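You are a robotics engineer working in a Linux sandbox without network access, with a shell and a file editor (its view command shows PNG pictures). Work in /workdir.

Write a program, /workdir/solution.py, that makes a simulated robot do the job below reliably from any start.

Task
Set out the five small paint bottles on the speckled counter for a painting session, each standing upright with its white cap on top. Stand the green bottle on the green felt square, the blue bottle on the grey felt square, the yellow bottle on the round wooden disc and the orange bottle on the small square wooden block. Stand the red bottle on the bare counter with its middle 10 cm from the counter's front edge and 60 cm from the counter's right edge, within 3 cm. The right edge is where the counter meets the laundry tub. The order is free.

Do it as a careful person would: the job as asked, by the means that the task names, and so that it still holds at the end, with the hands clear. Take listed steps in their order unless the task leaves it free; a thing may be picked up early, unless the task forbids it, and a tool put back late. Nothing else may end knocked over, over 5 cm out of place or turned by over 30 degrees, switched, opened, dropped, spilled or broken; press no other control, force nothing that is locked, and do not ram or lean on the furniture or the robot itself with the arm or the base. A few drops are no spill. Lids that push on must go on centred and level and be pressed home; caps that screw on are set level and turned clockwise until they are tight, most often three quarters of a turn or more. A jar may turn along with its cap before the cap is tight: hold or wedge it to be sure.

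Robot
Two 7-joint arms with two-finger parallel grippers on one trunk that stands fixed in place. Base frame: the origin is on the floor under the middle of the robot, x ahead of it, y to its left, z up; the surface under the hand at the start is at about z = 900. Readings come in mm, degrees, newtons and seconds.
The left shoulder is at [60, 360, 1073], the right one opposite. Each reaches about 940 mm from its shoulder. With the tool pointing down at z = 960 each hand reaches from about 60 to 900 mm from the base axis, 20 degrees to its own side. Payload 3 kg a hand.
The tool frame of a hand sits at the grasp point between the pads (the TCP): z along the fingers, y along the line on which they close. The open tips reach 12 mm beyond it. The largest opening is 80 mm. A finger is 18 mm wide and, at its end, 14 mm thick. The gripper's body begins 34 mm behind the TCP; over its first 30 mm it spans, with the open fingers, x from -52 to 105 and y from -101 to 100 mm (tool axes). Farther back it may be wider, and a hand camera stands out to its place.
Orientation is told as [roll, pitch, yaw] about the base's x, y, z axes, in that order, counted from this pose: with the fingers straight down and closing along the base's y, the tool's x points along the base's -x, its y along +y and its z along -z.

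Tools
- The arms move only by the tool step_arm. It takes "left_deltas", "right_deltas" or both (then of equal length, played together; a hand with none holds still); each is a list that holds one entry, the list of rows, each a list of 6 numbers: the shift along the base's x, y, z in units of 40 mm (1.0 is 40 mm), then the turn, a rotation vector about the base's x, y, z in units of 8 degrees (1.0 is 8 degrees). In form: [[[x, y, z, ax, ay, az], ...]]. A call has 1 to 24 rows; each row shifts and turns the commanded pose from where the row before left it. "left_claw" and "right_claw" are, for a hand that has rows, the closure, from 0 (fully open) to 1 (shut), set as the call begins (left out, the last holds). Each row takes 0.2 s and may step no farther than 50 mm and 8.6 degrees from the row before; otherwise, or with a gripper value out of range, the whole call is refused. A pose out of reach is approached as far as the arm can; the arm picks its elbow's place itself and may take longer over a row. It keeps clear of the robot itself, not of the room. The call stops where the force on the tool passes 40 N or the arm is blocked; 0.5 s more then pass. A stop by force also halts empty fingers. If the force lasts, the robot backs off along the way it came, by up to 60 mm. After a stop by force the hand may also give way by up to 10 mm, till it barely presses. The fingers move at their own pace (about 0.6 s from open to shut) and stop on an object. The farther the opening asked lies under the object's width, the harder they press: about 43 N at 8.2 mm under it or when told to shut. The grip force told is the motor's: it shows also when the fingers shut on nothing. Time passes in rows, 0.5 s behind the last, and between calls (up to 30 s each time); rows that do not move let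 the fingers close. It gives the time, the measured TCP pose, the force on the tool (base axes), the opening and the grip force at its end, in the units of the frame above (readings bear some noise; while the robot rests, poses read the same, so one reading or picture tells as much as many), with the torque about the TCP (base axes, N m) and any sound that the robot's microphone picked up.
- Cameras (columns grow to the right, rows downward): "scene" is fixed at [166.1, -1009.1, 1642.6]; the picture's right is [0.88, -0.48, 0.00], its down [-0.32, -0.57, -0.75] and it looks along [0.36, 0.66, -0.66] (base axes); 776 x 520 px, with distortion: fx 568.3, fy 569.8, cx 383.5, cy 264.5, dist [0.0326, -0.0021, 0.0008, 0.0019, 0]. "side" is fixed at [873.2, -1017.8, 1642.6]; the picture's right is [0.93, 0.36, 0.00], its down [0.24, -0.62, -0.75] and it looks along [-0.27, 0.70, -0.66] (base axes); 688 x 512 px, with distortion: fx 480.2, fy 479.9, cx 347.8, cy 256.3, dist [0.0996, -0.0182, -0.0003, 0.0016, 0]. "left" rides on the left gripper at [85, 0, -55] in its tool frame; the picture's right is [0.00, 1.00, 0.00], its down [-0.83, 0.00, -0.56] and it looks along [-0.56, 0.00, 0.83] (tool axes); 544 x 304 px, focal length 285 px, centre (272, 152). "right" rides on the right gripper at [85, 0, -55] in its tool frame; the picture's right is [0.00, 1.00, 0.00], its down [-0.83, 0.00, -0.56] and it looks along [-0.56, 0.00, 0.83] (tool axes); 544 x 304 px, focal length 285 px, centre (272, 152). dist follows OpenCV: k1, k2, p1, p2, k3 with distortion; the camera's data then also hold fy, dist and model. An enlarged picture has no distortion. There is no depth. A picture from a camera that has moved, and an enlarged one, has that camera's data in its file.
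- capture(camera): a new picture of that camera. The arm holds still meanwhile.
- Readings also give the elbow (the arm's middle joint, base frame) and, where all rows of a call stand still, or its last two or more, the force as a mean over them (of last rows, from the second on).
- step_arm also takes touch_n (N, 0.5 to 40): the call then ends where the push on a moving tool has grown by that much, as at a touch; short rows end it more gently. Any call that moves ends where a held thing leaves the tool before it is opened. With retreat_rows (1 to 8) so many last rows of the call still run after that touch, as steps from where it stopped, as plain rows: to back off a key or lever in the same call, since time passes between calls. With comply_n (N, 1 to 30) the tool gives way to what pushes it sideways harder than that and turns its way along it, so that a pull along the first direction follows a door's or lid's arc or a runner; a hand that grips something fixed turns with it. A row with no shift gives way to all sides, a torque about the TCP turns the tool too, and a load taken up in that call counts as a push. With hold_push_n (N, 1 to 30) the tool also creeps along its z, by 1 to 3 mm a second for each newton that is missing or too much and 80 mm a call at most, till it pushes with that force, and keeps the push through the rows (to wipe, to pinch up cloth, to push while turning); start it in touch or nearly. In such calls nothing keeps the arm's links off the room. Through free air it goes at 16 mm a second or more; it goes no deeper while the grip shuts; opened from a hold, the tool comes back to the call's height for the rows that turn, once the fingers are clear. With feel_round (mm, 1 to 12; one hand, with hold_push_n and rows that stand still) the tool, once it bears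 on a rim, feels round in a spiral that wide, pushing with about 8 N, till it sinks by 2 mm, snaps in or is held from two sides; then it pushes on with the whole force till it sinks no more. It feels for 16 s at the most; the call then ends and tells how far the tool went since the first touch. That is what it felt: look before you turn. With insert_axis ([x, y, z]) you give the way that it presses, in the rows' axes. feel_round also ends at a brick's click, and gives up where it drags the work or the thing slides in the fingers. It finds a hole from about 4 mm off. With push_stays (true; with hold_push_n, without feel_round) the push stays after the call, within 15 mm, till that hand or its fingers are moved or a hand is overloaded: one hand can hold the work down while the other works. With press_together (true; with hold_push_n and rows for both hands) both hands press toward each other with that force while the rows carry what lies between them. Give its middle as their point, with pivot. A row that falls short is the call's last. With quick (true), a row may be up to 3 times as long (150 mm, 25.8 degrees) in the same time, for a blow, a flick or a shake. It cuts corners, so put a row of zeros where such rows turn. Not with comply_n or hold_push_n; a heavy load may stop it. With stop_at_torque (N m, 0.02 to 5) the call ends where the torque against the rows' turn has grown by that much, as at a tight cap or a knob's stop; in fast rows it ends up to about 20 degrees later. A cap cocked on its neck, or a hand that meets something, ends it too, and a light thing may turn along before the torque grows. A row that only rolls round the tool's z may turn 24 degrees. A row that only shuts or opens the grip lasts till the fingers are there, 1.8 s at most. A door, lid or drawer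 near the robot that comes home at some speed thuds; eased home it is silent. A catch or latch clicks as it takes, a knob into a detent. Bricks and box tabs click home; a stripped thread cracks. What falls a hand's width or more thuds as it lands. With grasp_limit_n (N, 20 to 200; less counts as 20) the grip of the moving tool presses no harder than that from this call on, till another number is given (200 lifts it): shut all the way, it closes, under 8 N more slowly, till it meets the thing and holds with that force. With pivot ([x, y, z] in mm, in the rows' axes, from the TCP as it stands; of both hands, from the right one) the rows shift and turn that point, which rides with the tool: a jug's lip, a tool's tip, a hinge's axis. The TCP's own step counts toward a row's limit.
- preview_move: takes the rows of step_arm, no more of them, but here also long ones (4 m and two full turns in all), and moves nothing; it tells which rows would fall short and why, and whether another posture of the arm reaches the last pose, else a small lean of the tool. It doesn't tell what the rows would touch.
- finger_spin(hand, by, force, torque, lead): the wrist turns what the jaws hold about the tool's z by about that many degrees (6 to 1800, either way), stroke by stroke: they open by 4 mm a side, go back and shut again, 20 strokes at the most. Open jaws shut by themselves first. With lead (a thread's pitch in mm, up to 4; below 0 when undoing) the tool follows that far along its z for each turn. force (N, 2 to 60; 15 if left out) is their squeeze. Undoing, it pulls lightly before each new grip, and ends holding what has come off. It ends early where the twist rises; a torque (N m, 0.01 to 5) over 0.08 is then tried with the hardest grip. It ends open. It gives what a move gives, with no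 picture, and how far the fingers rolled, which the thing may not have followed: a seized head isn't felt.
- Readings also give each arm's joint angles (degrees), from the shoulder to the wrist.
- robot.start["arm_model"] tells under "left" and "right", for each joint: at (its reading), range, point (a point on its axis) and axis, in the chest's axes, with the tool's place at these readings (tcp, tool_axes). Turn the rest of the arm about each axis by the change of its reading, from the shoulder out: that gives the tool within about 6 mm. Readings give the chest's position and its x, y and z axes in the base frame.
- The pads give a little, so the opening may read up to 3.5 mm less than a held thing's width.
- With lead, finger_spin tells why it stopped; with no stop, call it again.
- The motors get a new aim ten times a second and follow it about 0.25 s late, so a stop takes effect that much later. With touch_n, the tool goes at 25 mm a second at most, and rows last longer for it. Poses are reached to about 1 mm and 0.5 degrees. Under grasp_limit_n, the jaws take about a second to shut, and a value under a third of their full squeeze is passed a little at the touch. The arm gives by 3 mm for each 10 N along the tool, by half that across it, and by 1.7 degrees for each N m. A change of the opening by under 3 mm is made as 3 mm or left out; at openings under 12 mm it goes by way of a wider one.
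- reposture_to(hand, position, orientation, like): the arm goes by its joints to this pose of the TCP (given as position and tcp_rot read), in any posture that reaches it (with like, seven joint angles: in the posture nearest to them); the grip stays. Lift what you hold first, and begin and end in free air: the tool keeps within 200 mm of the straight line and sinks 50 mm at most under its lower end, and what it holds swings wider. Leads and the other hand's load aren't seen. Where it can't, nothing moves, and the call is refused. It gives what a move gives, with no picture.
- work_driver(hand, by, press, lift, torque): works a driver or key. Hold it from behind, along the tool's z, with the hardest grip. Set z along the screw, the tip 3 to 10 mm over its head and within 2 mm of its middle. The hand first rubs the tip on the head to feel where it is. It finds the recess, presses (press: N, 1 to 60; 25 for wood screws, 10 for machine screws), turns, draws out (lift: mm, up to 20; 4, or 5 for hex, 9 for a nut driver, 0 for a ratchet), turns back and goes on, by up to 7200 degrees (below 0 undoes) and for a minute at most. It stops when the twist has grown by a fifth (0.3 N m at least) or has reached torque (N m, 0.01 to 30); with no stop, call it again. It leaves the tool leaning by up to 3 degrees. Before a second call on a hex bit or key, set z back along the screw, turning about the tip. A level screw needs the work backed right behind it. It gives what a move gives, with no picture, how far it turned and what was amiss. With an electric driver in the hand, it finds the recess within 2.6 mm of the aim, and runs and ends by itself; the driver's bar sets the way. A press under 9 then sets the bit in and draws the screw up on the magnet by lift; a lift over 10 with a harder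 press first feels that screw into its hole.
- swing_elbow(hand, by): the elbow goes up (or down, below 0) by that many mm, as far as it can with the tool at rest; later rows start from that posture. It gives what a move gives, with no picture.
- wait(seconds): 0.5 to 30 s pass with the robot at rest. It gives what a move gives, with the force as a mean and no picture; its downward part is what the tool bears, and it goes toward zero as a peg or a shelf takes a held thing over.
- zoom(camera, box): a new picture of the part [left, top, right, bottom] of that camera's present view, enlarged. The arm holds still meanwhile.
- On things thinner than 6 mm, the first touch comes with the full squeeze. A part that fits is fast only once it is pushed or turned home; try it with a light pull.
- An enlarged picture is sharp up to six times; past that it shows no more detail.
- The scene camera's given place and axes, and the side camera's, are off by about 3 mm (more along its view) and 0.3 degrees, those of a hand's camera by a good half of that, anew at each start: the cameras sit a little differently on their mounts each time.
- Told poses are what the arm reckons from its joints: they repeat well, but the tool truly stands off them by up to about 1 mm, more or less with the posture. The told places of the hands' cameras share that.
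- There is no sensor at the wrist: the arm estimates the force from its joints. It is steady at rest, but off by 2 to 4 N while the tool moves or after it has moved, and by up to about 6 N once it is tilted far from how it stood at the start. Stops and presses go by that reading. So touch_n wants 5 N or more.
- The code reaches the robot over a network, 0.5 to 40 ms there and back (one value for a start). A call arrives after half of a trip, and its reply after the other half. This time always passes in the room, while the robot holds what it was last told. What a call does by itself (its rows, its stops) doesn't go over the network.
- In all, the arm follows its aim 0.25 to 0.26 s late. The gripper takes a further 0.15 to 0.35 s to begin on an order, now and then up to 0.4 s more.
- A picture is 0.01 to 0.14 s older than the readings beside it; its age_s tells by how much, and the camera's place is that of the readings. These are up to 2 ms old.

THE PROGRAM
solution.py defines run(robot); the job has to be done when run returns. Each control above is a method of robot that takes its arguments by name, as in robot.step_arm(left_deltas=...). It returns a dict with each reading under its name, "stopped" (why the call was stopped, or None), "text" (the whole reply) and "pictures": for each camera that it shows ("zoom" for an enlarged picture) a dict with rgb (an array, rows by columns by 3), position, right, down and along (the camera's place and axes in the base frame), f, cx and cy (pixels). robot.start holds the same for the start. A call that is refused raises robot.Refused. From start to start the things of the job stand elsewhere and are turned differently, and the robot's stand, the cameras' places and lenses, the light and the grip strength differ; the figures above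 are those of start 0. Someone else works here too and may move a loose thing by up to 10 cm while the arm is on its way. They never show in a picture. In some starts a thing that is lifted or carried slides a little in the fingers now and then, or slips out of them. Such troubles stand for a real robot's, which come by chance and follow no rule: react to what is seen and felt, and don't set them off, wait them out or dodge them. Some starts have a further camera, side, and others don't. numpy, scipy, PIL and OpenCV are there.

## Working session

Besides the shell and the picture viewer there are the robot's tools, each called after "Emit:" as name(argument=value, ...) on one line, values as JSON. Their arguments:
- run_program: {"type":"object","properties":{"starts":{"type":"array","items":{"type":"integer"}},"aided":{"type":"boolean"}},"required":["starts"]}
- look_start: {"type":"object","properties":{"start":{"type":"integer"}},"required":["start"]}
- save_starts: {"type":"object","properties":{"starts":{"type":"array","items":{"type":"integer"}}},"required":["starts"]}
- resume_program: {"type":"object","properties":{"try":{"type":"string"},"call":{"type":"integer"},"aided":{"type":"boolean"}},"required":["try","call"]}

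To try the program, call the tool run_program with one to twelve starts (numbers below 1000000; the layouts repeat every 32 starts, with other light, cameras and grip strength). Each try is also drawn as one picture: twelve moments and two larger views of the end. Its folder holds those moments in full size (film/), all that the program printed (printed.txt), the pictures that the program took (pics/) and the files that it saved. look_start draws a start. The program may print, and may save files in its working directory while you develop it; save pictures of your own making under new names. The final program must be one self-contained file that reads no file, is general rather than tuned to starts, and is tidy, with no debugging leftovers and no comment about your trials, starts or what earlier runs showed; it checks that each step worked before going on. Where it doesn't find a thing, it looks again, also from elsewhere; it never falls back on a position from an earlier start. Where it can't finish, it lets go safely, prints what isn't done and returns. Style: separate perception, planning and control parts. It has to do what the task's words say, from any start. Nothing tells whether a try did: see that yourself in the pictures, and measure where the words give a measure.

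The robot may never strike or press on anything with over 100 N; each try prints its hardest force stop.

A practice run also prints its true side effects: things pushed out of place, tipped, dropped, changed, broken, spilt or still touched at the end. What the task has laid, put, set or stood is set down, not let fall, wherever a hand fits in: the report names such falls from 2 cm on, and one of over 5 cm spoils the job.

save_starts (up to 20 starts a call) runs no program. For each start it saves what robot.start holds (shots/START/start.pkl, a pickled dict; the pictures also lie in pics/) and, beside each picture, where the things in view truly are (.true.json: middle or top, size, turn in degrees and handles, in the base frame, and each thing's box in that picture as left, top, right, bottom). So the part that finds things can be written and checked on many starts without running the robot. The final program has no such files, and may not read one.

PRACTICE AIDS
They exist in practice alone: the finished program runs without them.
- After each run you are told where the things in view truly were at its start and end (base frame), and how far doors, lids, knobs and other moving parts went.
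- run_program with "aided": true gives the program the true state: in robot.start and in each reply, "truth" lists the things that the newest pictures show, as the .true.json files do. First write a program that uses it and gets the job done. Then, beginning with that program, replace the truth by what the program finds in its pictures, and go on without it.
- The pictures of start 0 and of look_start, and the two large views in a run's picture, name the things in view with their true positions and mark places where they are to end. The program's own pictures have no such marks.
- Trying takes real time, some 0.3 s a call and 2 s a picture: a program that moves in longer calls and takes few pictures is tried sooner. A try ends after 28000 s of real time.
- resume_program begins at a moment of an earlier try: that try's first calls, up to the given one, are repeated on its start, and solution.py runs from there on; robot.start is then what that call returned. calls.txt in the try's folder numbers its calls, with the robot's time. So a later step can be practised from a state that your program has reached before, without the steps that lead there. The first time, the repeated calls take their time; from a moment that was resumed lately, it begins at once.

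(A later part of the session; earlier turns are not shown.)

```bash
cd /workdir && wc -l src/*.py dev/*.py && cat src/a_head.py src/b_see.py
```

```text
  102 src/a_head.py
  348 src/b_see.py
  119 src/c_room.py
  313 src/d_plan.py
  423 src/e_act.py
   40 dev/colstat.py
   48 dev/floor.py
   16 dev/geo.py
   26 dev/lib.py
   17 dev/m2.py
   18 dev/mont.py
   83 dev/probe_pick.py
    7 dev/sheet.py
   10 dev/shots.py
   10 dev/show7.py
   13 dev/summ.py
   32 dev/sweep.py
   13 dev/t_bare.py
   18 dev/t_grey.py
   22 dev/t_room.py
   28 dev/t_things.py
   12 dev/tab.py
   33 dev/tab2.py
   61 dev/tail.py
 1812 total
"""Set five paint bottles out on their places on the counter.

Perception turns hand-camera pictures into the counter's edges, the poses of the job's things
and a map of everything else.  Planning picks arm, grip and route.  Control moves the arms,
checks every step and looks again whenever the world is not as expected.

Lengths are in mm, angles in degrees, forces in N.  Points are in the base frame, except
"counter coordinates": u runs back from the front edge, v leftwards from the right edge.
"""
import heapq
import itertools
from collections import Counter as Tally
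from dataclasses import dataclass, replace
from functools import cached_property

import cv2
import numpy as np
from scipy import ndimage, sparse
from scipy.sparse.csgraph import dijkstra
from scipy.spatial.transform import Rotation

# --------------------------------------------------------------------------------------------
# The job, the robot and some geometry
# --------------------------------------------------------------------------------------------

COUNTER_Z = 900.0
PLACES = {"yellow": "disc", "green": "green felt", "blue": "grey felt", "red": None, "orange": "block"}
TOLERANCES = {"yellow": 12.0, "green": 15.0, "blue": 15.0, "red": 22.0, "orange": 7.5}
RED_SPOT = np.array([100.0, 600.0])
BOTTLE_RADIUS, BOTTLE_HEIGHT = 16.5, 98.0
SIDES = {"left": 1, "right": -1}
UP = np.array([0.0, 0.0, 1.0])


@dataclass(frozen=True)
class Pose:
    """A point, pitched about y and then yawed about z.

    For a thing it is the middle of its base, with z along its height.  For a hand it is the grasp
    point, with z up the wrist, y along the closing line and the camera on the side of -x.
    """
    point: np.ndarray
    yaw: float = 0.0
    pitch: float = 0.0

    @cached_property
    def matrix(self):
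        (cy, cp), (sy, sp) = (part(np.radians([self.yaw, self.pitch])) for part in (np.cos, np.sin))
        return np.array([[cy * cp, -sy, cy * sp], [sy * cp, cy, sy * sp], [-sp, 0, cp]])

    def carry(self, points):
        return np.asarray(points, float) @ self.matrix.T + self.point

    def along(self, length):
        return self.point + self.matrix[:, 2] * length

    def moved_to(self, point):
        return replace(self, point=np.asarray(point, float))

    def at_height(self, z):
        return self.moved_to([*self.point[:2], z])


def subdivide(path, step, turn):
    """The poses after the path's first one, at most this many mm and degrees apart."""
    poses = []
    for a, b in zip(path, path[1:]):
        angle = np.hypot(b.yaw - a.yaw, b.pitch - a.pitch)
        count = max(1, int(np.ceil(max(np.linalg.norm(b.point - a.point) / step, angle / turn) - 1e-6)))
        poses += [Pose(a.point + t * (b.point - a.point), a.yaw + t * (b.yaw - a.yaw), a.pitch + t * (b.pitch - a.pitch))
                  for t in np.arange(1, count + 1) / count]
    return poses


def direction(angle):
    return np.array([np.cos(np.radians(angle)), np.sin(np.radians(angle)), 0.0])


def bearing(vector):
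    return float(np.degrees(np.arctan2(vector[1], vector[0])))


def wrapped(angle, middle=0.0):
    return (angle - middle + 180) % 360 - 180 + middle


def flat_distance(a, b):
    return np.linalg.norm(np.asarray(a)[..., :2] - np.asarray(b)[..., :2], axis=-1)


def box_points(xs, ys, zs):
    return np.array(list(itertools.product(xs, ys, zs)), float)


def grid_of(first, second):
    return np.stack(np.meshgrid(first, second, indexing="ij"), axis=-1)


def shoulder(hand):
    return np.array([60.0, 360.0 * SIDES[hand], 1073.0])


# --------------------------------------------------------------------------------------------
# Perception: pictures
# --------------------------------------------------------------------------------------------

TONES = ["pale", "shade", "dark", "other", "red", "orange", "wood", "yellow", "green", "blue", "pink", "slate"]
TONE = {name: index for index, name in enumerate(TONES)}
HUES = {"red": (-14, 9), "orange": (9, 27), "wood": (27, 41.5), "yellow": (41.5, 70),
        "green": (95, 165), "blue": (212, 232), "pink": (312, 346)}


def finger_corners(opening, side):
    """Corners of one finger in the hand's frame."""
    inner = opening / 2
    tip = box_points((-10, 10), (inner, inner + 15), (-12, 10))
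    root = box_points((-12, 12), (inner, inner + 30), (34,))
    return np.vstack([tip, root]) * [1, side, 1]


def balanced_hsv(rgb):
    """Hue, saturation and value, with the picture's bright dull parts taken as white."""
    rgb = rgb.astype(np.float32)
    top = rgb.max(axis=2)
    dull = rgb.min(axis=2) > 0.7 * top
    bright = dull & (top >= np.percentile(top, 50))
    white = np.median(rgb[bright], axis=0) if bright.any() else np.full(3, top.mean())
    return cv2.split(cv2.cvtColor(rgb / np.maximum(white, 1).astype(np.float32), cv2.COLOR_RGB2HSV))


def tones_of(rgb):
    hue, saturation, value = balanced_hsv(cv2.GaussianBlur(rgb, (0, 0), 0.7))
    bluish = cv2.GaussianBlur(saturation * np.cos(np.radians(hue - 222)), (0, 0), 1.3) > 0.035
    tones = np.select([value < 0.38, bluish & (value < 0.88), value < 0.8],
                      [TONE["dark"], TONE["slate"], TONE["shade"]], TONE["pale"]).astype(np.uint8)
    coloured = (saturation > 0.2) & (value > 0.28)
    tones[coloured] = TONE["other"]
    for name, (low, high) in HUES.items():
        tones[coloured & ((hue - low) % 360 < high - low)] = TONE[name]
    return tones


def speckles_of(rgb):
    """The picture's fine spots without its lines, and where the surface is plain enough to be counter."""
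    ground = cv2.medianBlur(rgb, 7)
    _, saturation, value = balanced_hsv(ground)
    level = np.log(ground[..., 1].astype(np.float32) + 10)
    edges = cv2.morphologyEx(level, cv2.MORPH_GRADIENT, np.ones((3, 3)))
    detail = cv2.GaussianBlur(np.log(rgb[..., 1].astype(np.float32) + 10), (0, 0), 0.9) - level
    detail = np.clip(detail, -0.08, 0.03)
    for line in ((11, 1), (1, 9)):
        detail = detail - cv2.blur(detail, line)
    return detail, (saturation < 0.1) & (value > 0.55) & (edges < 0.07)


class View:
    """A hand camera's picture: its geometry, the tone of each pixel and where it shows bare counter."""

    def __init__(self, picture, hand, hand_pose, opening):
        self.hand = hand
        self.origin = np.array(picture["position"], float)
        lens = [[picture["f"], 0, picture["cx"]], [0, picture["f"], picture["cy"]], [0, 0, 1]]
        self.matrix = np.array(lens) @ np.array([picture["right"], picture["down"], picture["along"]], float)
        rgb = np.ascontiguousarray(picture["rgb"], np.uint8)
        self.tones = tones_of(rgb)
        self.speckles, self.plain = speckles_of(rgb)
        fingers = np.zeros_like(self.tones)
        for side in (-1, 1):
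            fill_hull(fingers, self.project(hand_pose.carry(finger_corners(opening, side))), 1)
        self.open = cv2.dilate(fingers, np.ones((9, 9))) == 0
        self.plain &= self.open
        self.compared = np.zeros_like(self.plain)
        self.bare = np.zeros_like(self.plain)

    def project(self, points):
        rays = (points - self.origin) @ self.matrix.T
        return rays[..., :2] / np.maximum(rays[..., 2:], 5.0)

    def on_level(self, pixels, z):
        """Where the rays through these pixels meet the level z."""
        rays = np.c_[pixels, np.ones(len(pixels))] @ np.linalg.inv(self.matrix).T
        return self.origin + rays * (z - self.origin[2]) / np.minimum(rays[:, 2:], -1e-6)

    def sample(self, image, points):
        """The image's values at these points of the room, zero outside the picture."""
        column, row = np.moveaxis(np.rint(self.project(points)).astype(int), -1, 0)
        inside = (column >= 0) & (column < image.shape[1]) & (row >= 0) & (row < image.shape[0])
        return image[row * inside, column * inside] * inside

    def counter_homography(self):
        return self.matrix @ np.c_[np.eye(3)[:, :2], COUNTER_Z * UP - self.origin]

    def mark_bare(self, other):
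        """Add the pixels whose speckles the other view shows at the same place on the counter's level."""
        warp = self.counter_homography() @ np.linalg.inv(other.counter_homography())
        size = self.plain.shape[::-1]
        theirs = cv2.warpPerspective(other.speckles, warp, size)
        both = self.plain & (cv2.warpPerspective(other.plain.astype(np.float32), warp, size) > 0.9)
        self.compared |= self.open & (cv2.warpPerspective(other.open.astype(np.float32), warp, size) > 0.9)
        weight = both.astype(np.float32)

        def mean(image):
            return cv2.GaussianBlur(image * weight, (0, 0), 7)

        agreement = 0
        for shift in itertools.product((-1, 0, 1), repeat=2):
            moved = np.roll(theirs, shift, (0, 1))
            spread = np.sqrt((mean(self.speckles ** 2) + 2e-6) * (mean(moved ** 2) + 2e-6))
            agreement = np.maximum(agreement, mean(self.speckles * moved) / spread)
        bare = (both & (agreement > 0.4) & (mean(weight) > 0.3)).astype(np.uint8)
        self.bare |= cv2.morphologyEx(bare, cv2.MORPH_OPEN, np.ones((4, 4))) > 0


def fill_hull(canvas, pixels, value):
    hull = cv2.convexHull(np.rint(np.clip(pixels, -4000, 4000) * 8).astype(np.int32))
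    cv2.fillConvexPoly(canvas, hull, value, shift=3)


# --------------------------------------------------------------------------------------------
# Perception: the things of the job
# --------------------------------------------------------------------------------------------

class Model:
    """What a thing looks like: convex parts, each with a score for every tone seen on it.

    The first part is a halo round the thing, in which its own tone counts against it.
    """

    def __init__(self, tone, radius, height, halo, parts, headings=(0,), anchors=None):
        self.tone, self.radius, self.height, self.headings = tone, radius, height, headings
        self.anchors = anchors or [tone]
        self.outlines = [halo] + [points for points, _ in parts]
        self.middles = np.array([points.mean(axis=0) for points in self.outlines])
        self.points = np.vstack(self.outlines)
        self.splits = np.cumsum([len(points) for points in self.outlines])[:-1]
        self.scores = np.zeros((len(parts) + 2, len(TONES)), np.float32)
        self.scores[1, TONE[tone]] = -1
        for row, (_, liked) in zip(self.scores[2:], parts):
            row[:] = -0.7
            row[[TONE[name] for name in liked]] = list(liked.values())


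def rings(*profile):
    angles = np.linspace(0, 2 * np.pi, 20, endpoint=False)
    return np.vstack([np.c_[r * np.cos(angles), r * np.sin(angles), np.full(20, z)] for r, z in profile])


def slab(side, height):
    return box_points((-side / 2, side / 2), (-side / 2, side / 2), (0, height))


def bottle_model(tone):
    r = BOTTLE_RADIUS
    dim = {"shade": 0.0, "slate": 0.0, "dark": 0.0}
    parts = [(rings((r - 1.5, 0), (r, 2), (r, 12)), {tone: 1.0, **dim}),
             (rings((r, 12), (r, 59)), {tone: 1.0, **dim, "pale": 0.1, "shade": 0.1}),
             (rings((r, 59), (r, 72), (14.5, 78), (10, 82)), {tone: 1.0}),
             (rings((11.7, 83), (11.7, BOTTLE_HEIGHT)), {"pale": 0.3, "shade": 0.1, "slate": 0.1})]
    return Model(tone, r, BOTTLE_HEIGHT, rings((r + 6, -5), (r + 6, 80)), parts)


def felt_model(tone, dot):
    parts = [(slab(80, 3), {tone: 1.0, "shade": 0.0, "dark": 0.0}), (rings((17, 5)), {dot: 2.0, tone: -2.0})]
    return Model(tone, 48, 6, slab(96, 3), parts, headings=(0, 22, 45, 68), anchors=[tone, dot])


MODELS = {
    "green felt": felt_model("green", "yellow"),
    "grey felt": felt_model("slate", "pink"),
    "disc": Model("wood", 38, 8, rings((46, 0), (46, 8)), [(rings((38, 0), (38, 8)), {"wood": 1.0})]),
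    "block": Model("wood", 33, 24, slab(64, 24), [(slab(50, 24), {"wood": 1.0, "red": 0.5, "orange": 0.3})],
                   headings=(0, 22, 45, 68)),
    **{tone: bottle_model(tone) for tone in PLACES},
}


@dataclass(frozen=True)
class Thing:
    name: str
    pose: Pose

    @property
    def model(self):
        return MODELS[self.name]

    @property
    def is_bottle(self):
        return self.name in PLACES

    @property
    def is_flat(self):
        return self.model.height < 10

    @property
    def upright(self):
        return abs(self.pose.pitch) < 8

    @property
    def middle(self):
        return self.pose.along(self.model.height / 2)

    def nudged(self, move):
        """The thing shifted by move[:3], and yawed and pitched about its middle by move[3:]."""
        turned = Pose(self.middle + move[:3], self.pose.yaw + move[3], self.pose.pitch + move[4])
        return Thing(self.name, turned.moved_to(turned.along(-self.model.height / 2)))

    def distance(self, points):
        """Signed distance to the cylinder round the thing."""
        local = (points - self.middle) @ self.pose.matrix
        out = np.hypot(local[..., 0], local[..., 1]) - self.model.radius
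        over = np.abs(local[..., 2]) - self.model.height / 2
        return np.hypot(np.maximum(out, 0), np.maximum(over, 0)) + np.minimum(np.maximum(out, over), 0)

    def depth_in(self, view):
        """Orders things from front to back; flat things lie behind all else."""
        return np.linalg.norm(self.middle - view.origin) + 1000 * self.is_flat

    def draw(self, view):
        """The window of the picture that the thing covers and the part seen in each pixel, or None."""
        pixels = view.project(self.pose.carry(self.model.points))
        low = np.maximum(np.floor(pixels.min(axis=0)), 0).astype(int)
        high = np.minimum(np.ceil(pixels.max(axis=0)) + 1, view.tones.shape[::-1]).astype(int)
        if (high <= low).any():
            return None
        canvas = np.zeros((high - low)[::-1], np.uint8)
        outlines = np.split(pixels - low, self.model.splits)
        ranges = np.linalg.norm(self.pose.carry(self.model.middles[1:]) - view.origin, axis=1)
        for part in (0, *(np.argsort(-ranges) + 1)):
            fill_hull(canvas, outlines[part], int(part) + 1)
        return np.s_[low[1]:high[1], low[0]:high[0]], canvas


def level_under(point, things):
    """The height of what a bottle would stand on at this point."""
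    heights = [thing.model.height for thing in things
               if not thing.is_bottle and flat_distance(point, thing.middle) < thing.model.radius - 4]
    return COUNTER_Z + max(heights, default=0)


class Evidence:
    """Judges poses of one thing against some views, given where the other things are."""
    X, Y, Z, YAW, PITCH = np.diag([1, 1, 1, 1.5, 1.5])

    def __init__(self, views, others):
        self.views, self.others = views, others
        self.backdrops = [self._backdrop(view) for view in views]

    def _backdrop(self, view):
        """For each pixel, the score of the foremost other thing there and that thing's depth."""
        claim = np.zeros(view.tones.shape, np.float32)
        depth = np.full(view.tones.shape, np.inf, np.float32)
        for thing in sorted(self.others, key=lambda other: -other.depth_in(view)):
            drawn = thing.draw(view)
            if drawn:
                window, parts = drawn
                solid = parts > 1
                claim[window][solid] = thing.model.scores[parts, view.tones[window]][solid]
                depth[window][solid] = thing.depth_in(view)
        return claim, depth

    def _pixels(self, thing):
        """For each view: part, tone and rival score of the thing's pixels that nothing hides."""
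        for view, (claim, depth) in zip(self.views, self.backdrops):
            drawn = thing.draw(view)
            if drawn:
                window, parts = drawn
                shown = np.where(parts > 1, depth[window] > thing.depth_in(view), (parts > 0) & np.isinf(depth[window]))
                shown &= view.open[window]
                yield parts[shown], view.tones[window][shown], claim[window][shown]

    def gain(self, thing):
        """How much better the pictures are explained with the thing there than without it."""
        return sum(float((thing.model.scores[parts, tones] - claim).sum()) for parts, tones, claim in self._pixels(thing))

    def match(self, thing):
        """The share of fitting pixels in the thing's worst part, and how many of its pixels are in view."""
        scores = thing.model.scores
        counts = np.zeros(scores.shape)
        for parts, tones, _ in self._pixels(thing):
            np.add.at(counts, (parts, tones), 1)
        totals = counts.sum(axis=1)
        shares = ((counts * (scores >= 0)).sum(axis=1) + 40) / (totals + 40)
        return float(shares[1:].min()), int(totals[2:].sum())

    def confirms(self, thing):
        share, pixels = self.match(thing)
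        return share > 0.6 and pixels > 500 and self.gain(thing) > 0.15 * pixels

    def refine(self, thing, moves=None, steps=(6, 3, 1.5, 0.7)):
        """Climb to the best pose nearby; unless told other moves, the thing slides and turns on its level."""
        if moves is None:
            moves = [self.X, self.Y] + [self.YAW] * (len(thing.model.headings) > 1 or not thing.upright)
        best = self.gain(thing)
        for step in steps:
            for _ in range(12):
                before = best
                for move, signed in itertools.product(moves, (step, -step)):
                    trial = thing.nudged(move * signed)
                    gain = self.gain(trial)
                    if gain > best:
                        thing, best = trial, gain
                if best == before:
                    break
        return thing

    def _guesses(self, name, pitch):
        """Poses that would put some part of the thing on each patch of its tones that nothing else explains."""
        model = MODELS[name]
        alongs = (6, 40, 68, 92) if name in PLACES else (model.height,)
        headings = range(0, 360, 30) if pitch else model.headings
        for (view, (claim, _)), tone in itertools.product(zip(self.views, self.backdrops), model.anchors):
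            patches = view.open & (((view.tones == TONE[tone]) & (claim <= 0)) | (claim < 0))
            patches = cv2.morphologyEx(patches.astype(np.uint8), cv2.MORPH_OPEN, np.ones((3, 3)))
            _, _, stats, centres = cv2.connectedComponentsWithStats(patches)
            centres = centres[1:][stats[1:, cv2.CC_STAT_AREA] > 40]
            for along, heading in itertools.product(alongs, headings):
                pose = Pose((COUNTER_Z + model.radius * np.sin(np.radians(pitch))) * UP, heading, pitch)
                anchor = pose.along(along)
                for point in view.on_level(centres, anchor[2]):
                    foot = pose.point + point - anchor
                    if name in PLACES:
                        foot[2] += level_under(point, self.others) - COUNTER_Z
                    yield Thing(name, pose.moved_to(foot))

    def _candidates(self, name, pitch, allowed):
        """The few best poses that start out at this pitch."""
        distinct = {}
        for guess in self._guesses(name, pitch):
            if allowed(guess.middle):
                distinct.setdefault((guess.pose.yaw, *np.rint(guess.pose.point / 8)), guess)
        moves = [self.X, self.Y, self.Z, self.YAW, self.PITCH] if 0 < pitch < 90 else None
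        promising = sorted(distinct.values(), key=self.gain, reverse=True)[:8]
        rough = sorted((self.refine(guess, moves, (6, 3)) for guess in promising), key=self.gain, reverse=True)
        return [self.refine(thing, moves, (1.5, 0.7)) for thing in rough[:3]]

    def search(self, name, allowed, pitches=(0,)):
        """The best confirmed pose of the thing at an allowed place, or None.

        A bottle is taken to stand or lie level unless a slanted pose explains the pictures clearly better.
        """
        found = [(self.gain(thing) * (0.85 if 0 < pitch < 90 else 1), thing) for pitch in pitches
                 for thing in self._candidates(name, pitch, allowed) if self.confirms(thing)]
        if not found:
            return None
        _, thing = max(found, key=lambda entry: entry[0])
        if thing.pose.pitch < 0:
            thing = Thing(name, Pose(thing.pose.point, thing.pose.yaw + 180, -thing.pose.pitch))
        return thing
```

```bash
cd /workdir && cat src/e_act.py
```

```text
# --------------------------------------------------------------------------------------------
# Control: one arm
# --------------------------------------------------------------------------------------------

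class Interrupted(Exception):
    """A step did not go as planned."""


class Arm:
    def __init__(self, robot, hand):
        self.robot, self.hand = robot, hand
        self.reading = robot.start

    @property
    def pose(self):
        point = np.array(self.reading[self.hand + "_position"], float)
        _, pitch, yaw = self.reading[self.hand + "_tcp_rot"]
        return Pose(point, unwound(self.hand, point, yaw), pitch)

    @property
    def opening(self):
        return self.reading[self.hand + "_width"]

    @property
    def holding(self):
        return 15 < self.opening < 40

    def _rows(self, poses):
        point = self.pose.point
        turn = Rotation.from_euler("xyz", self.reading[self.hand + "_tcp_rot"], degrees=True)
        rows = []
        for pose in poses:
            aim = Rotation.from_matrix(pose.matrix)
            rows.append([*((pose.point - point) / 40), *((aim * turn.inv()).as_rotvec(degrees=True) / 8)])
            point, turn = pose.point, aim
        return {self.hand + "_deltas": [np.array(rows).tolist()]}

    def reaches(self, path):
        """Whether the arm can follow the whole path from where it is."""
        poses = subdivide([self.pose, *path], 300, 45)
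        while len(poses) > 24:
            corners = [np.linalg.norm(a.point - 2 * b.point + c.point) + abs(c.yaw - a.yaw) + flat_distance(a.point, c.point) / 10
                       for a, b, c in zip(poses, poses[1:], poses[2:])]
            del poses[int(np.argmin(corners)) + 1]
        try:
            return "fall short" not in self.robot.preview_move(**self._rows(poses))["text"]
        except self.robot.Refused:
            return False

    def _step(self, poses, **options):
        try:
            self.reading = self.robot.step_arm(**self._rows(poses), **options)
        except self.robot.Refused as refusal:
            raise Interrupted(f"a move was refused: {refusal}") from None
        return self.reading["stopped"]

    def follow(self, path, step=40):
        poses = subdivide([self.pose, *path], step, 7)
        for first in range(0, len(poses), 24):
            part = poses[first:first + 24]
            stopped = self._step(part)
            if stopped or np.linalg.norm(self.pose.point - part[-1].point) > 10:
                raise Interrupted(stopped or "the arm fell short")

    def feel_towards(self, pose, step, force):
        """Creep towards the pose until the hand meets something; tells whether it did."""
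        poses = subdivide([self.pose, pose], step, 3)
        return any(self._step(poses[first:first + 24], touch_n=force) for first in range(0, len(poses), 24))

    def set_fingers(self, opening):
        self.reading = self.robot.step_arm(**{self.hand + "_deltas": [[[0.0] * 6]], self.hand + "_claw": 1 - opening / 80})
        self.pause(0.5)

    def pause(self, seconds):
        self.reading = self.robot.wait(seconds=seconds)

    def look(self):
        picture = self.robot.capture(camera=self.hand)["pictures"][self.hand]
        return View(picture, self.hand, self.pose, self.opening)


# --------------------------------------------------------------------------------------------
# Control: the job
# --------------------------------------------------------------------------------------------

SURVEY_STEP = 110
ATTEMPTS = 9


class Job:
    def __init__(self, robot):
        self.arms = {hand: Arm(robot, hand) for hand in SIDES}
        self.scene = None
        self.span = (0, 0)          # the stretch of v that the survey covered
        self.attempts = Tally()
        self.barred = []            # hand poses at which a step has failed
        self.doubted = set()        # things that are not where they were believed to be
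        self.cleared = set()        # things that were doubted for nothing since the last bottle was set down
        self.dropped = set()        # bottles that have yet to be set down properly

    # ---- getting about

    def use(self, hand):
        """This arm, with the other one out of its way."""
        for arm in self.arms.values():
            parked = parking_pose(arm.hand)
            if arm.hand != hand and np.linalg.norm(arm.pose.point - parked.point) > 30:
                arm.follow(travel(arm.hand, arm.pose, parked))
        return self.arms[hand]

    def look_from_above(self, counter, v):
        """A view of the counter's front strip at v, or None if no arm gets there."""
        for hand, pose in lookouts(counter, v):
            arm = self.use(hand)
            path = travel(hand, arm.pose, pose)
            if arm.reaches(path):
                if arm.opening < OPENING - 5:
                    arm.set_fingers(OPENING)
                arm.follow(path)
                return arm.look()
        return None

    # ---- the survey

    def survey(self):
        """Find the counter's edges, the job's things and the clutter."""
        views = []
        counter = self.find_counter(views)
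        middle = counter.coords(shoulder("right"))[1] + 2 * SURVEY_STEP
        corner = None
        for v in np.arange(middle, middle - 1600, -SURVEY_STEP):
            if not add_view(views, self.look_from_above(counter, v)):
                break
            counter = find_front_edge(views) or counter
            corner = find_corner(views, counter)
            if corner and corner.coords(views[-1].origin)[1] < 130:
                break

        things = {}
        for v in np.arange(middle + SURVEY_STEP, middle + 1600, SURVEY_STEP):
            if not add_view(views, self.look_from_above(counter, v)):
                break
            things = find_things(views, counter, [name for name in MODELS if name not in things], things)
            if len(things) == len(MODELS) and all(counter.coords(t.middle)[1] < v - 90 for t in things.values()):
                break

        counter = find_front_edge(views) or counter
        corner = find_corner(views, counter)
        counter = corner or counter
        things = find_things(views, counter, MODELS, things)
        self.scene = Scene(counter, Clutter(views, counter, things.values()), things, corner is not None)
        covered = [counter.coords(view.origin)[1] for view in views]
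        self.span = (min(covered), max(covered))
        self.doubted = set(MODELS) - set(things)

    def find_counter(self, views):
        for x in (520, 680, 380):
            for hand, arm in self.arms.items():
                for y in (200, 280):
                    arm.follow(travel(hand, arm.pose, Pose(np.array([x, y * SIDES[hand], COUNTER_Z + 320]), 0, 15)))
                    add_view(views, arm.look())
            counter = find_front_edge(views)
            if counter:
                return counter
        raise Interrupted("the counter's front edge was not found")

    # ---- keeping track

    def check(self, views, focus=(), held=None):
        """Hold the beliefs against fresh views: refit the things in focus and note those that are not there."""
        things = self.scene.things
        for name in sorted(things, key=lambda name: name not in focus):
            if held and name == held.name:
                continue
            others = [held if held and thing.name == held.name else thing for thing in self.scene.others(name)]
            evidence = Evidence(views, others)
            if name in focus:
                fitted = evidence.refine(things[name])
                if evidence.confirms(fitted) and flat_distance(fitted.middle, things[name].middle) < 15:
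                    things[name] = fitted
                else:
                    self.doubted.add(name)
            elif name not in self.cleared and evidence.match(things[name])[0] < 0.5:
                fitted = evidence.refine(things[name], steps=(3, 1.5))
                if evidence.match(fitted)[0] < 0.5 or flat_distance(fitted.middle, things[name].middle) > 10:
                    self.doubted.add(name)

    def insist(self, views, focus=(), held=None):
        self.check(views, focus, held)
        if self.doubted:
            raise Interrupted("not where expected: " + ", ".join(sorted(self.doubted)))

    def find_again(self):
        """Look for the doubted things round where they were, and then all along the counter."""
        scene = self.scene
        before = dict(scene.things)
        lately = [scene.counter.coords(before[name].middle)[1] for name in self.doubted if name in before]
        near = {round(v / 45) * 45 + offset for v in lately for offset in (-90, 0, 90)}
        views, missing = [], set(self.doubted)
        for stops in (near, np.arange(self.span[0] + SURVEY_STEP / 2, self.span[1], SURVEY_STEP)):
            if missing and len(stops):
                views += filter(None, (self.look_from_above(scene.counter, v) for v in sorted(stops)))
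                self.check(views)
                missing |= self.doubted
                known = {name: thing for name, thing in scene.things.items() if name not in missing}
                scene.things = find_things(views, scene.counter, [name for name in MODELS if name in missing], known, True)
                missing -= set(scene.things)
                self.doubted = set()
        self.cleared |= {name for name, thing in scene.things.items()
                         if name in before and thing is not before[name] and flat_distance(thing.middle, before[name].middle) < 6}

    def inspect(self):
        """Look over all the job's things and measure them afresh."""
        scene = self.scene
        vs = [scene.counter.coords(thing.middle)[1] for thing in scene.things.values()]
        stops = np.linspace(min(vs), max(vs), int((max(vs) - min(vs)) / 150) + 2) if vs else []
        self.cleared = set()
        self.check(list(filter(None, (self.look_from_above(scene.counter, v) for v in stops))), list(scene.things))

    # ---- one transfer

    def choose(self, names):
        """The easiest next transfer that an arm can really make, or None."""
        planners = [Planner(self.scene, name, self.barred) for name in names]
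        direct = [((cost + 4 * rank, transfer) for cost, transfer in options)
                  for rank, options in enumerate(planner.to_goal() for planner in planners)]
        sources = [heapq.merge(*direct, key=lambda entry: entry[0])]
        for planner in sorted(planners, key=lambda planner: self.attempts[planner.name]):
            sources.append(planner.to_spare_spot())
            if not planner.bottle.upright:
                sources.append(planner.to_spare_spot(keep_lying=True))
        return next(filter(None, map(self.first_in_reach, sources)), None)

    def first_in_reach(self, options):
        beyond = set()
        for _, transfer in options:
            pick, place = ((transfer.hand, *pose.point.round(), pose.yaw, pose.pitch) for pose in (transfer.pick, transfer.place))
            if len(beyond) > 20:
                break
            if pick not in beyond and place not in beyond:
                arm = self.use(transfer.hand)
                way_in = transfer.reach_in(arm.pose)
                if arm.reaches(way_in + transfer.reach_out()):
                    return transfer
                beyond.add(place if arm.reaches(way_in) else pick)
        return None

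    def pick_up(self, arm, transfer):
        """Close in on the bottle, looking twice on the way, and grip it."""
        name, pick = transfer.name, transfer.pick
        planned = self.scene.things[name]
        if abs(arm.opening - OPENING) > 4:
            arm.set_fingers(OPENING)
        arm.follow(travel(arm.hand, arm.pose, backed(pick))[:-1])
        self.insist([arm.look()])
        arm.follow([backed(pick)], 25)
        self.insist([arm.look()], [name])
        bottle = self.scene.things[name]
        turn = 0 if bottle.upright else wrapped(bottle.pose.yaw - planned.pose.yaw)
        pick = Pose(transfer.grip.point_on(bottle), pick.yaw + turn, pick.pitch)
        if np.linalg.norm(pick.point - transfer.pick.point) > 9 or abs(turn) > 10:
            raise Interrupted("the bottle is not quite where it was")
        arm.follow([backed(pick)], 10)
        for _ in range(2):
            if not arm.feel_towards(pick, 5, 8):
                break
        if np.linalg.norm(arm.pose.point - pick.point) > 6:
            self.barred.append(pick)
            self.doubted.add(name)
            raise Interrupted("something is in the hand's way")
        arm.set_fingers(0)
        if not 27 < arm.opening < 36:
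            self.doubted.add(name)
            raise Interrupted("the fingers did not close on the bottle's body")

    def carry_over(self, arm, transfer):
        """Lift the bottle and bring it above its place, watching the way; returns the pose that puts it down."""
        name, place = transfer.name, transfer.place
        goal = self.scene.goal(name)
        support = [PLACES[name]] if PLACES[name] and goal is not None and flat_distance(goal, place.point) < 1 else []
        arm.follow([arm.pose.at_height(transfer.carry[0].point[2])], 12)
        legs = [transfer.carry[first:first + 9] for first in range(1, len(transfer.carry), 9)]
        for leg in legs:
            arm.follow(leg, 20)
            view = arm.look()
            held = Evidence([view], self.scene.others(name)).refine(transfer.grip.bottle(name, arm.pose), [Evidence.Z])
            try:
                self.insist([view], support if leg is legs[-1] else [], held)
            except Interrupted:
                self.barred += [place] * bool(self.doubted & set(support))
                raise
        return place.moved_to(self.scene.goal(name) + transfer.grip.along * UP) if support else place

    def put_down(self, arm, place, floor, sag):
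        """Lower the bottle until it bears on something; tells whether that was at most sag above the place."""
        arm.follow([place.at_height(max(arm.pose.point[2], place.point[2])), place.at_height(place.point[2] + 40)], 10)
        for _ in range(2):
            arm.feel_towards(place.at_height(floor - 6), 2, 6)
            if not arm.holding:
                raise Interrupted("the bottle slipped out")
            if arm.pose.point[2] < place.point[2] + sag:
                return True
        return False

    def let_go(self, arm):
        arm.set_fingers(OPENING)
        arm.follow([backed(arm.pose)], 12)

    def move_bottle(self, transfer):
        name, grip, arm = transfer.name, transfer.grip, self.use(transfer.hand)
        self.pick_up(arm, transfer)
        origin, width = arm.pose, arm.opening
        try:
            place = self.carry_over(arm, transfer)
            floor = place.point[2] - (level_under(place.point, self.scene.others(name)) - COUNTER_Z)
            if not self.put_down(arm, place, floor, 13 if arm.opening > width - 1 else 36):
                self.barred.append(place)
                raise Interrupted("something is in the hand's way")
        except Interrupted:
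            self.abandon(arm, transfer, origin)
            raise
        self.scene.things[name] = standing_or_lying(grip.bottle(name, place))
        self.dropped.discard(name)
        self.cleared = set()
        self.let_go(arm)
        self.check([arm.look()], [name])

    def abandon(self, arm, transfer, origin):
        """After a mishap on the way: put the bottle back if it is still in the hand, else note where it fell."""
        name = transfer.name
        self.doubted.add(name)
        arm.pause(1.0)
        if arm.holding:
            reached = int(np.argmin([flat_distance(pose.point, arm.pose.point) for pose in transfer.carry]))
            try:
                arm.follow([arm.pose.at_height(transfer.carry[0].point[2])] + transfer.carry[reached::-1], 15)
                self.put_down(arm, origin, origin.point[2], 36)
                return
            except Interrupted:
                arm.pause(1.0)
        if not arm.holding:
            self.dropped.add(name)
        self.scene.things[name] = Thing(name, Pose(np.r_[arm.pose.point[:2], COUNTER_Z]))

    def withdraw(self):
        """Bring both hands up empty; what one still holds is first lowered until it stands."""
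        for hand, arm in self.arms.items():
            if arm.holding:
                arm.feel_towards(arm.pose.at_height(COUNTER_Z + 20), 2, 6)
                self.let_go(arm)
            if overhead(hand, arm.pose).point[2] > arm.pose.point[2] + 5:
                arm.follow([backed(arm.pose), overhead(hand, backed(arm.pose))], 20)

    # ---- the whole job

    def unfinished(self):
        return [name for name in PLACES if not self.scene or name in self.dropped or not self.scene.in_place(name)]

    def work(self):
        inspected = False
        for _ in range(ATTEMPTS * len(PLACES)):
            try:
                if not self.scene:
                    self.survey()
                if self.doubted:
                    self.find_again()
                transfer = self.choose([name for name in self.unfinished() if self.attempts[name] < ATTEMPTS
                                        and name in self.scene.things and self.scene.goal(name) is not None])
                if transfer:
                    inspected = False
                    self.attempts[transfer.name] += 1
                    self.move_bottle(transfer)
                elif inspected:
                    return
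                else:
                    self.inspect()
                    self.doubted |= set(MODELS) - set(self.scene.things)
                    inspected = True
            except Interrupted as trouble:
                print("Interrupted:", trouble)
                self.withdraw()


def add_view(views, view):
    """Add a view, if there is one, and compare it with its neighbours from the same camera."""
    if view:
        for other in views:
            if other.hand == view.hand and 50 < flat_distance(other.origin, view.origin) < 2.2 * SURVEY_STEP:
                view.mark_bare(other)
                other.mark_bare(view)
        views.append(view)
    return view is not None


def standing_or_lying(bottle):
    pose = bottle.pose
    if bottle.upright:
        return Thing(bottle.name, Pose(pose.point))
    return Thing(bottle.name, Pose(np.r_[pose.point[:2], COUNTER_Z + BOTTLE_RADIUS], pose.yaw + 180 * (pose.pitch < 0), 90))


def find_things(views, counter, names, known, fallen_too=False):
    """The known things, with those of the named ones that the views show put in anew."""
    things = dict(known)
    for name in names:
        things.pop(name, None)
        pitches = (0, 90, 65, 30) if fallen_too and name in PLACES else (0,)
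        found = Evidence(views, list(things.values())).search(name, lambda point: 0 < counter.coords(point)[0] < 420, pitches)
        if found:
            things[name] = found
    return things


def run(robot):
    job = Job(robot)
    try:
        job.work()
    except Interrupted as trouble:
        print("Stopped:", trouble)
    for name in job.unfinished():
        print(f"Not done: the {name} bottle is not known to stand on its place.")
    if not job.unfinished():
        print("All five bottles stand on their places.")
```

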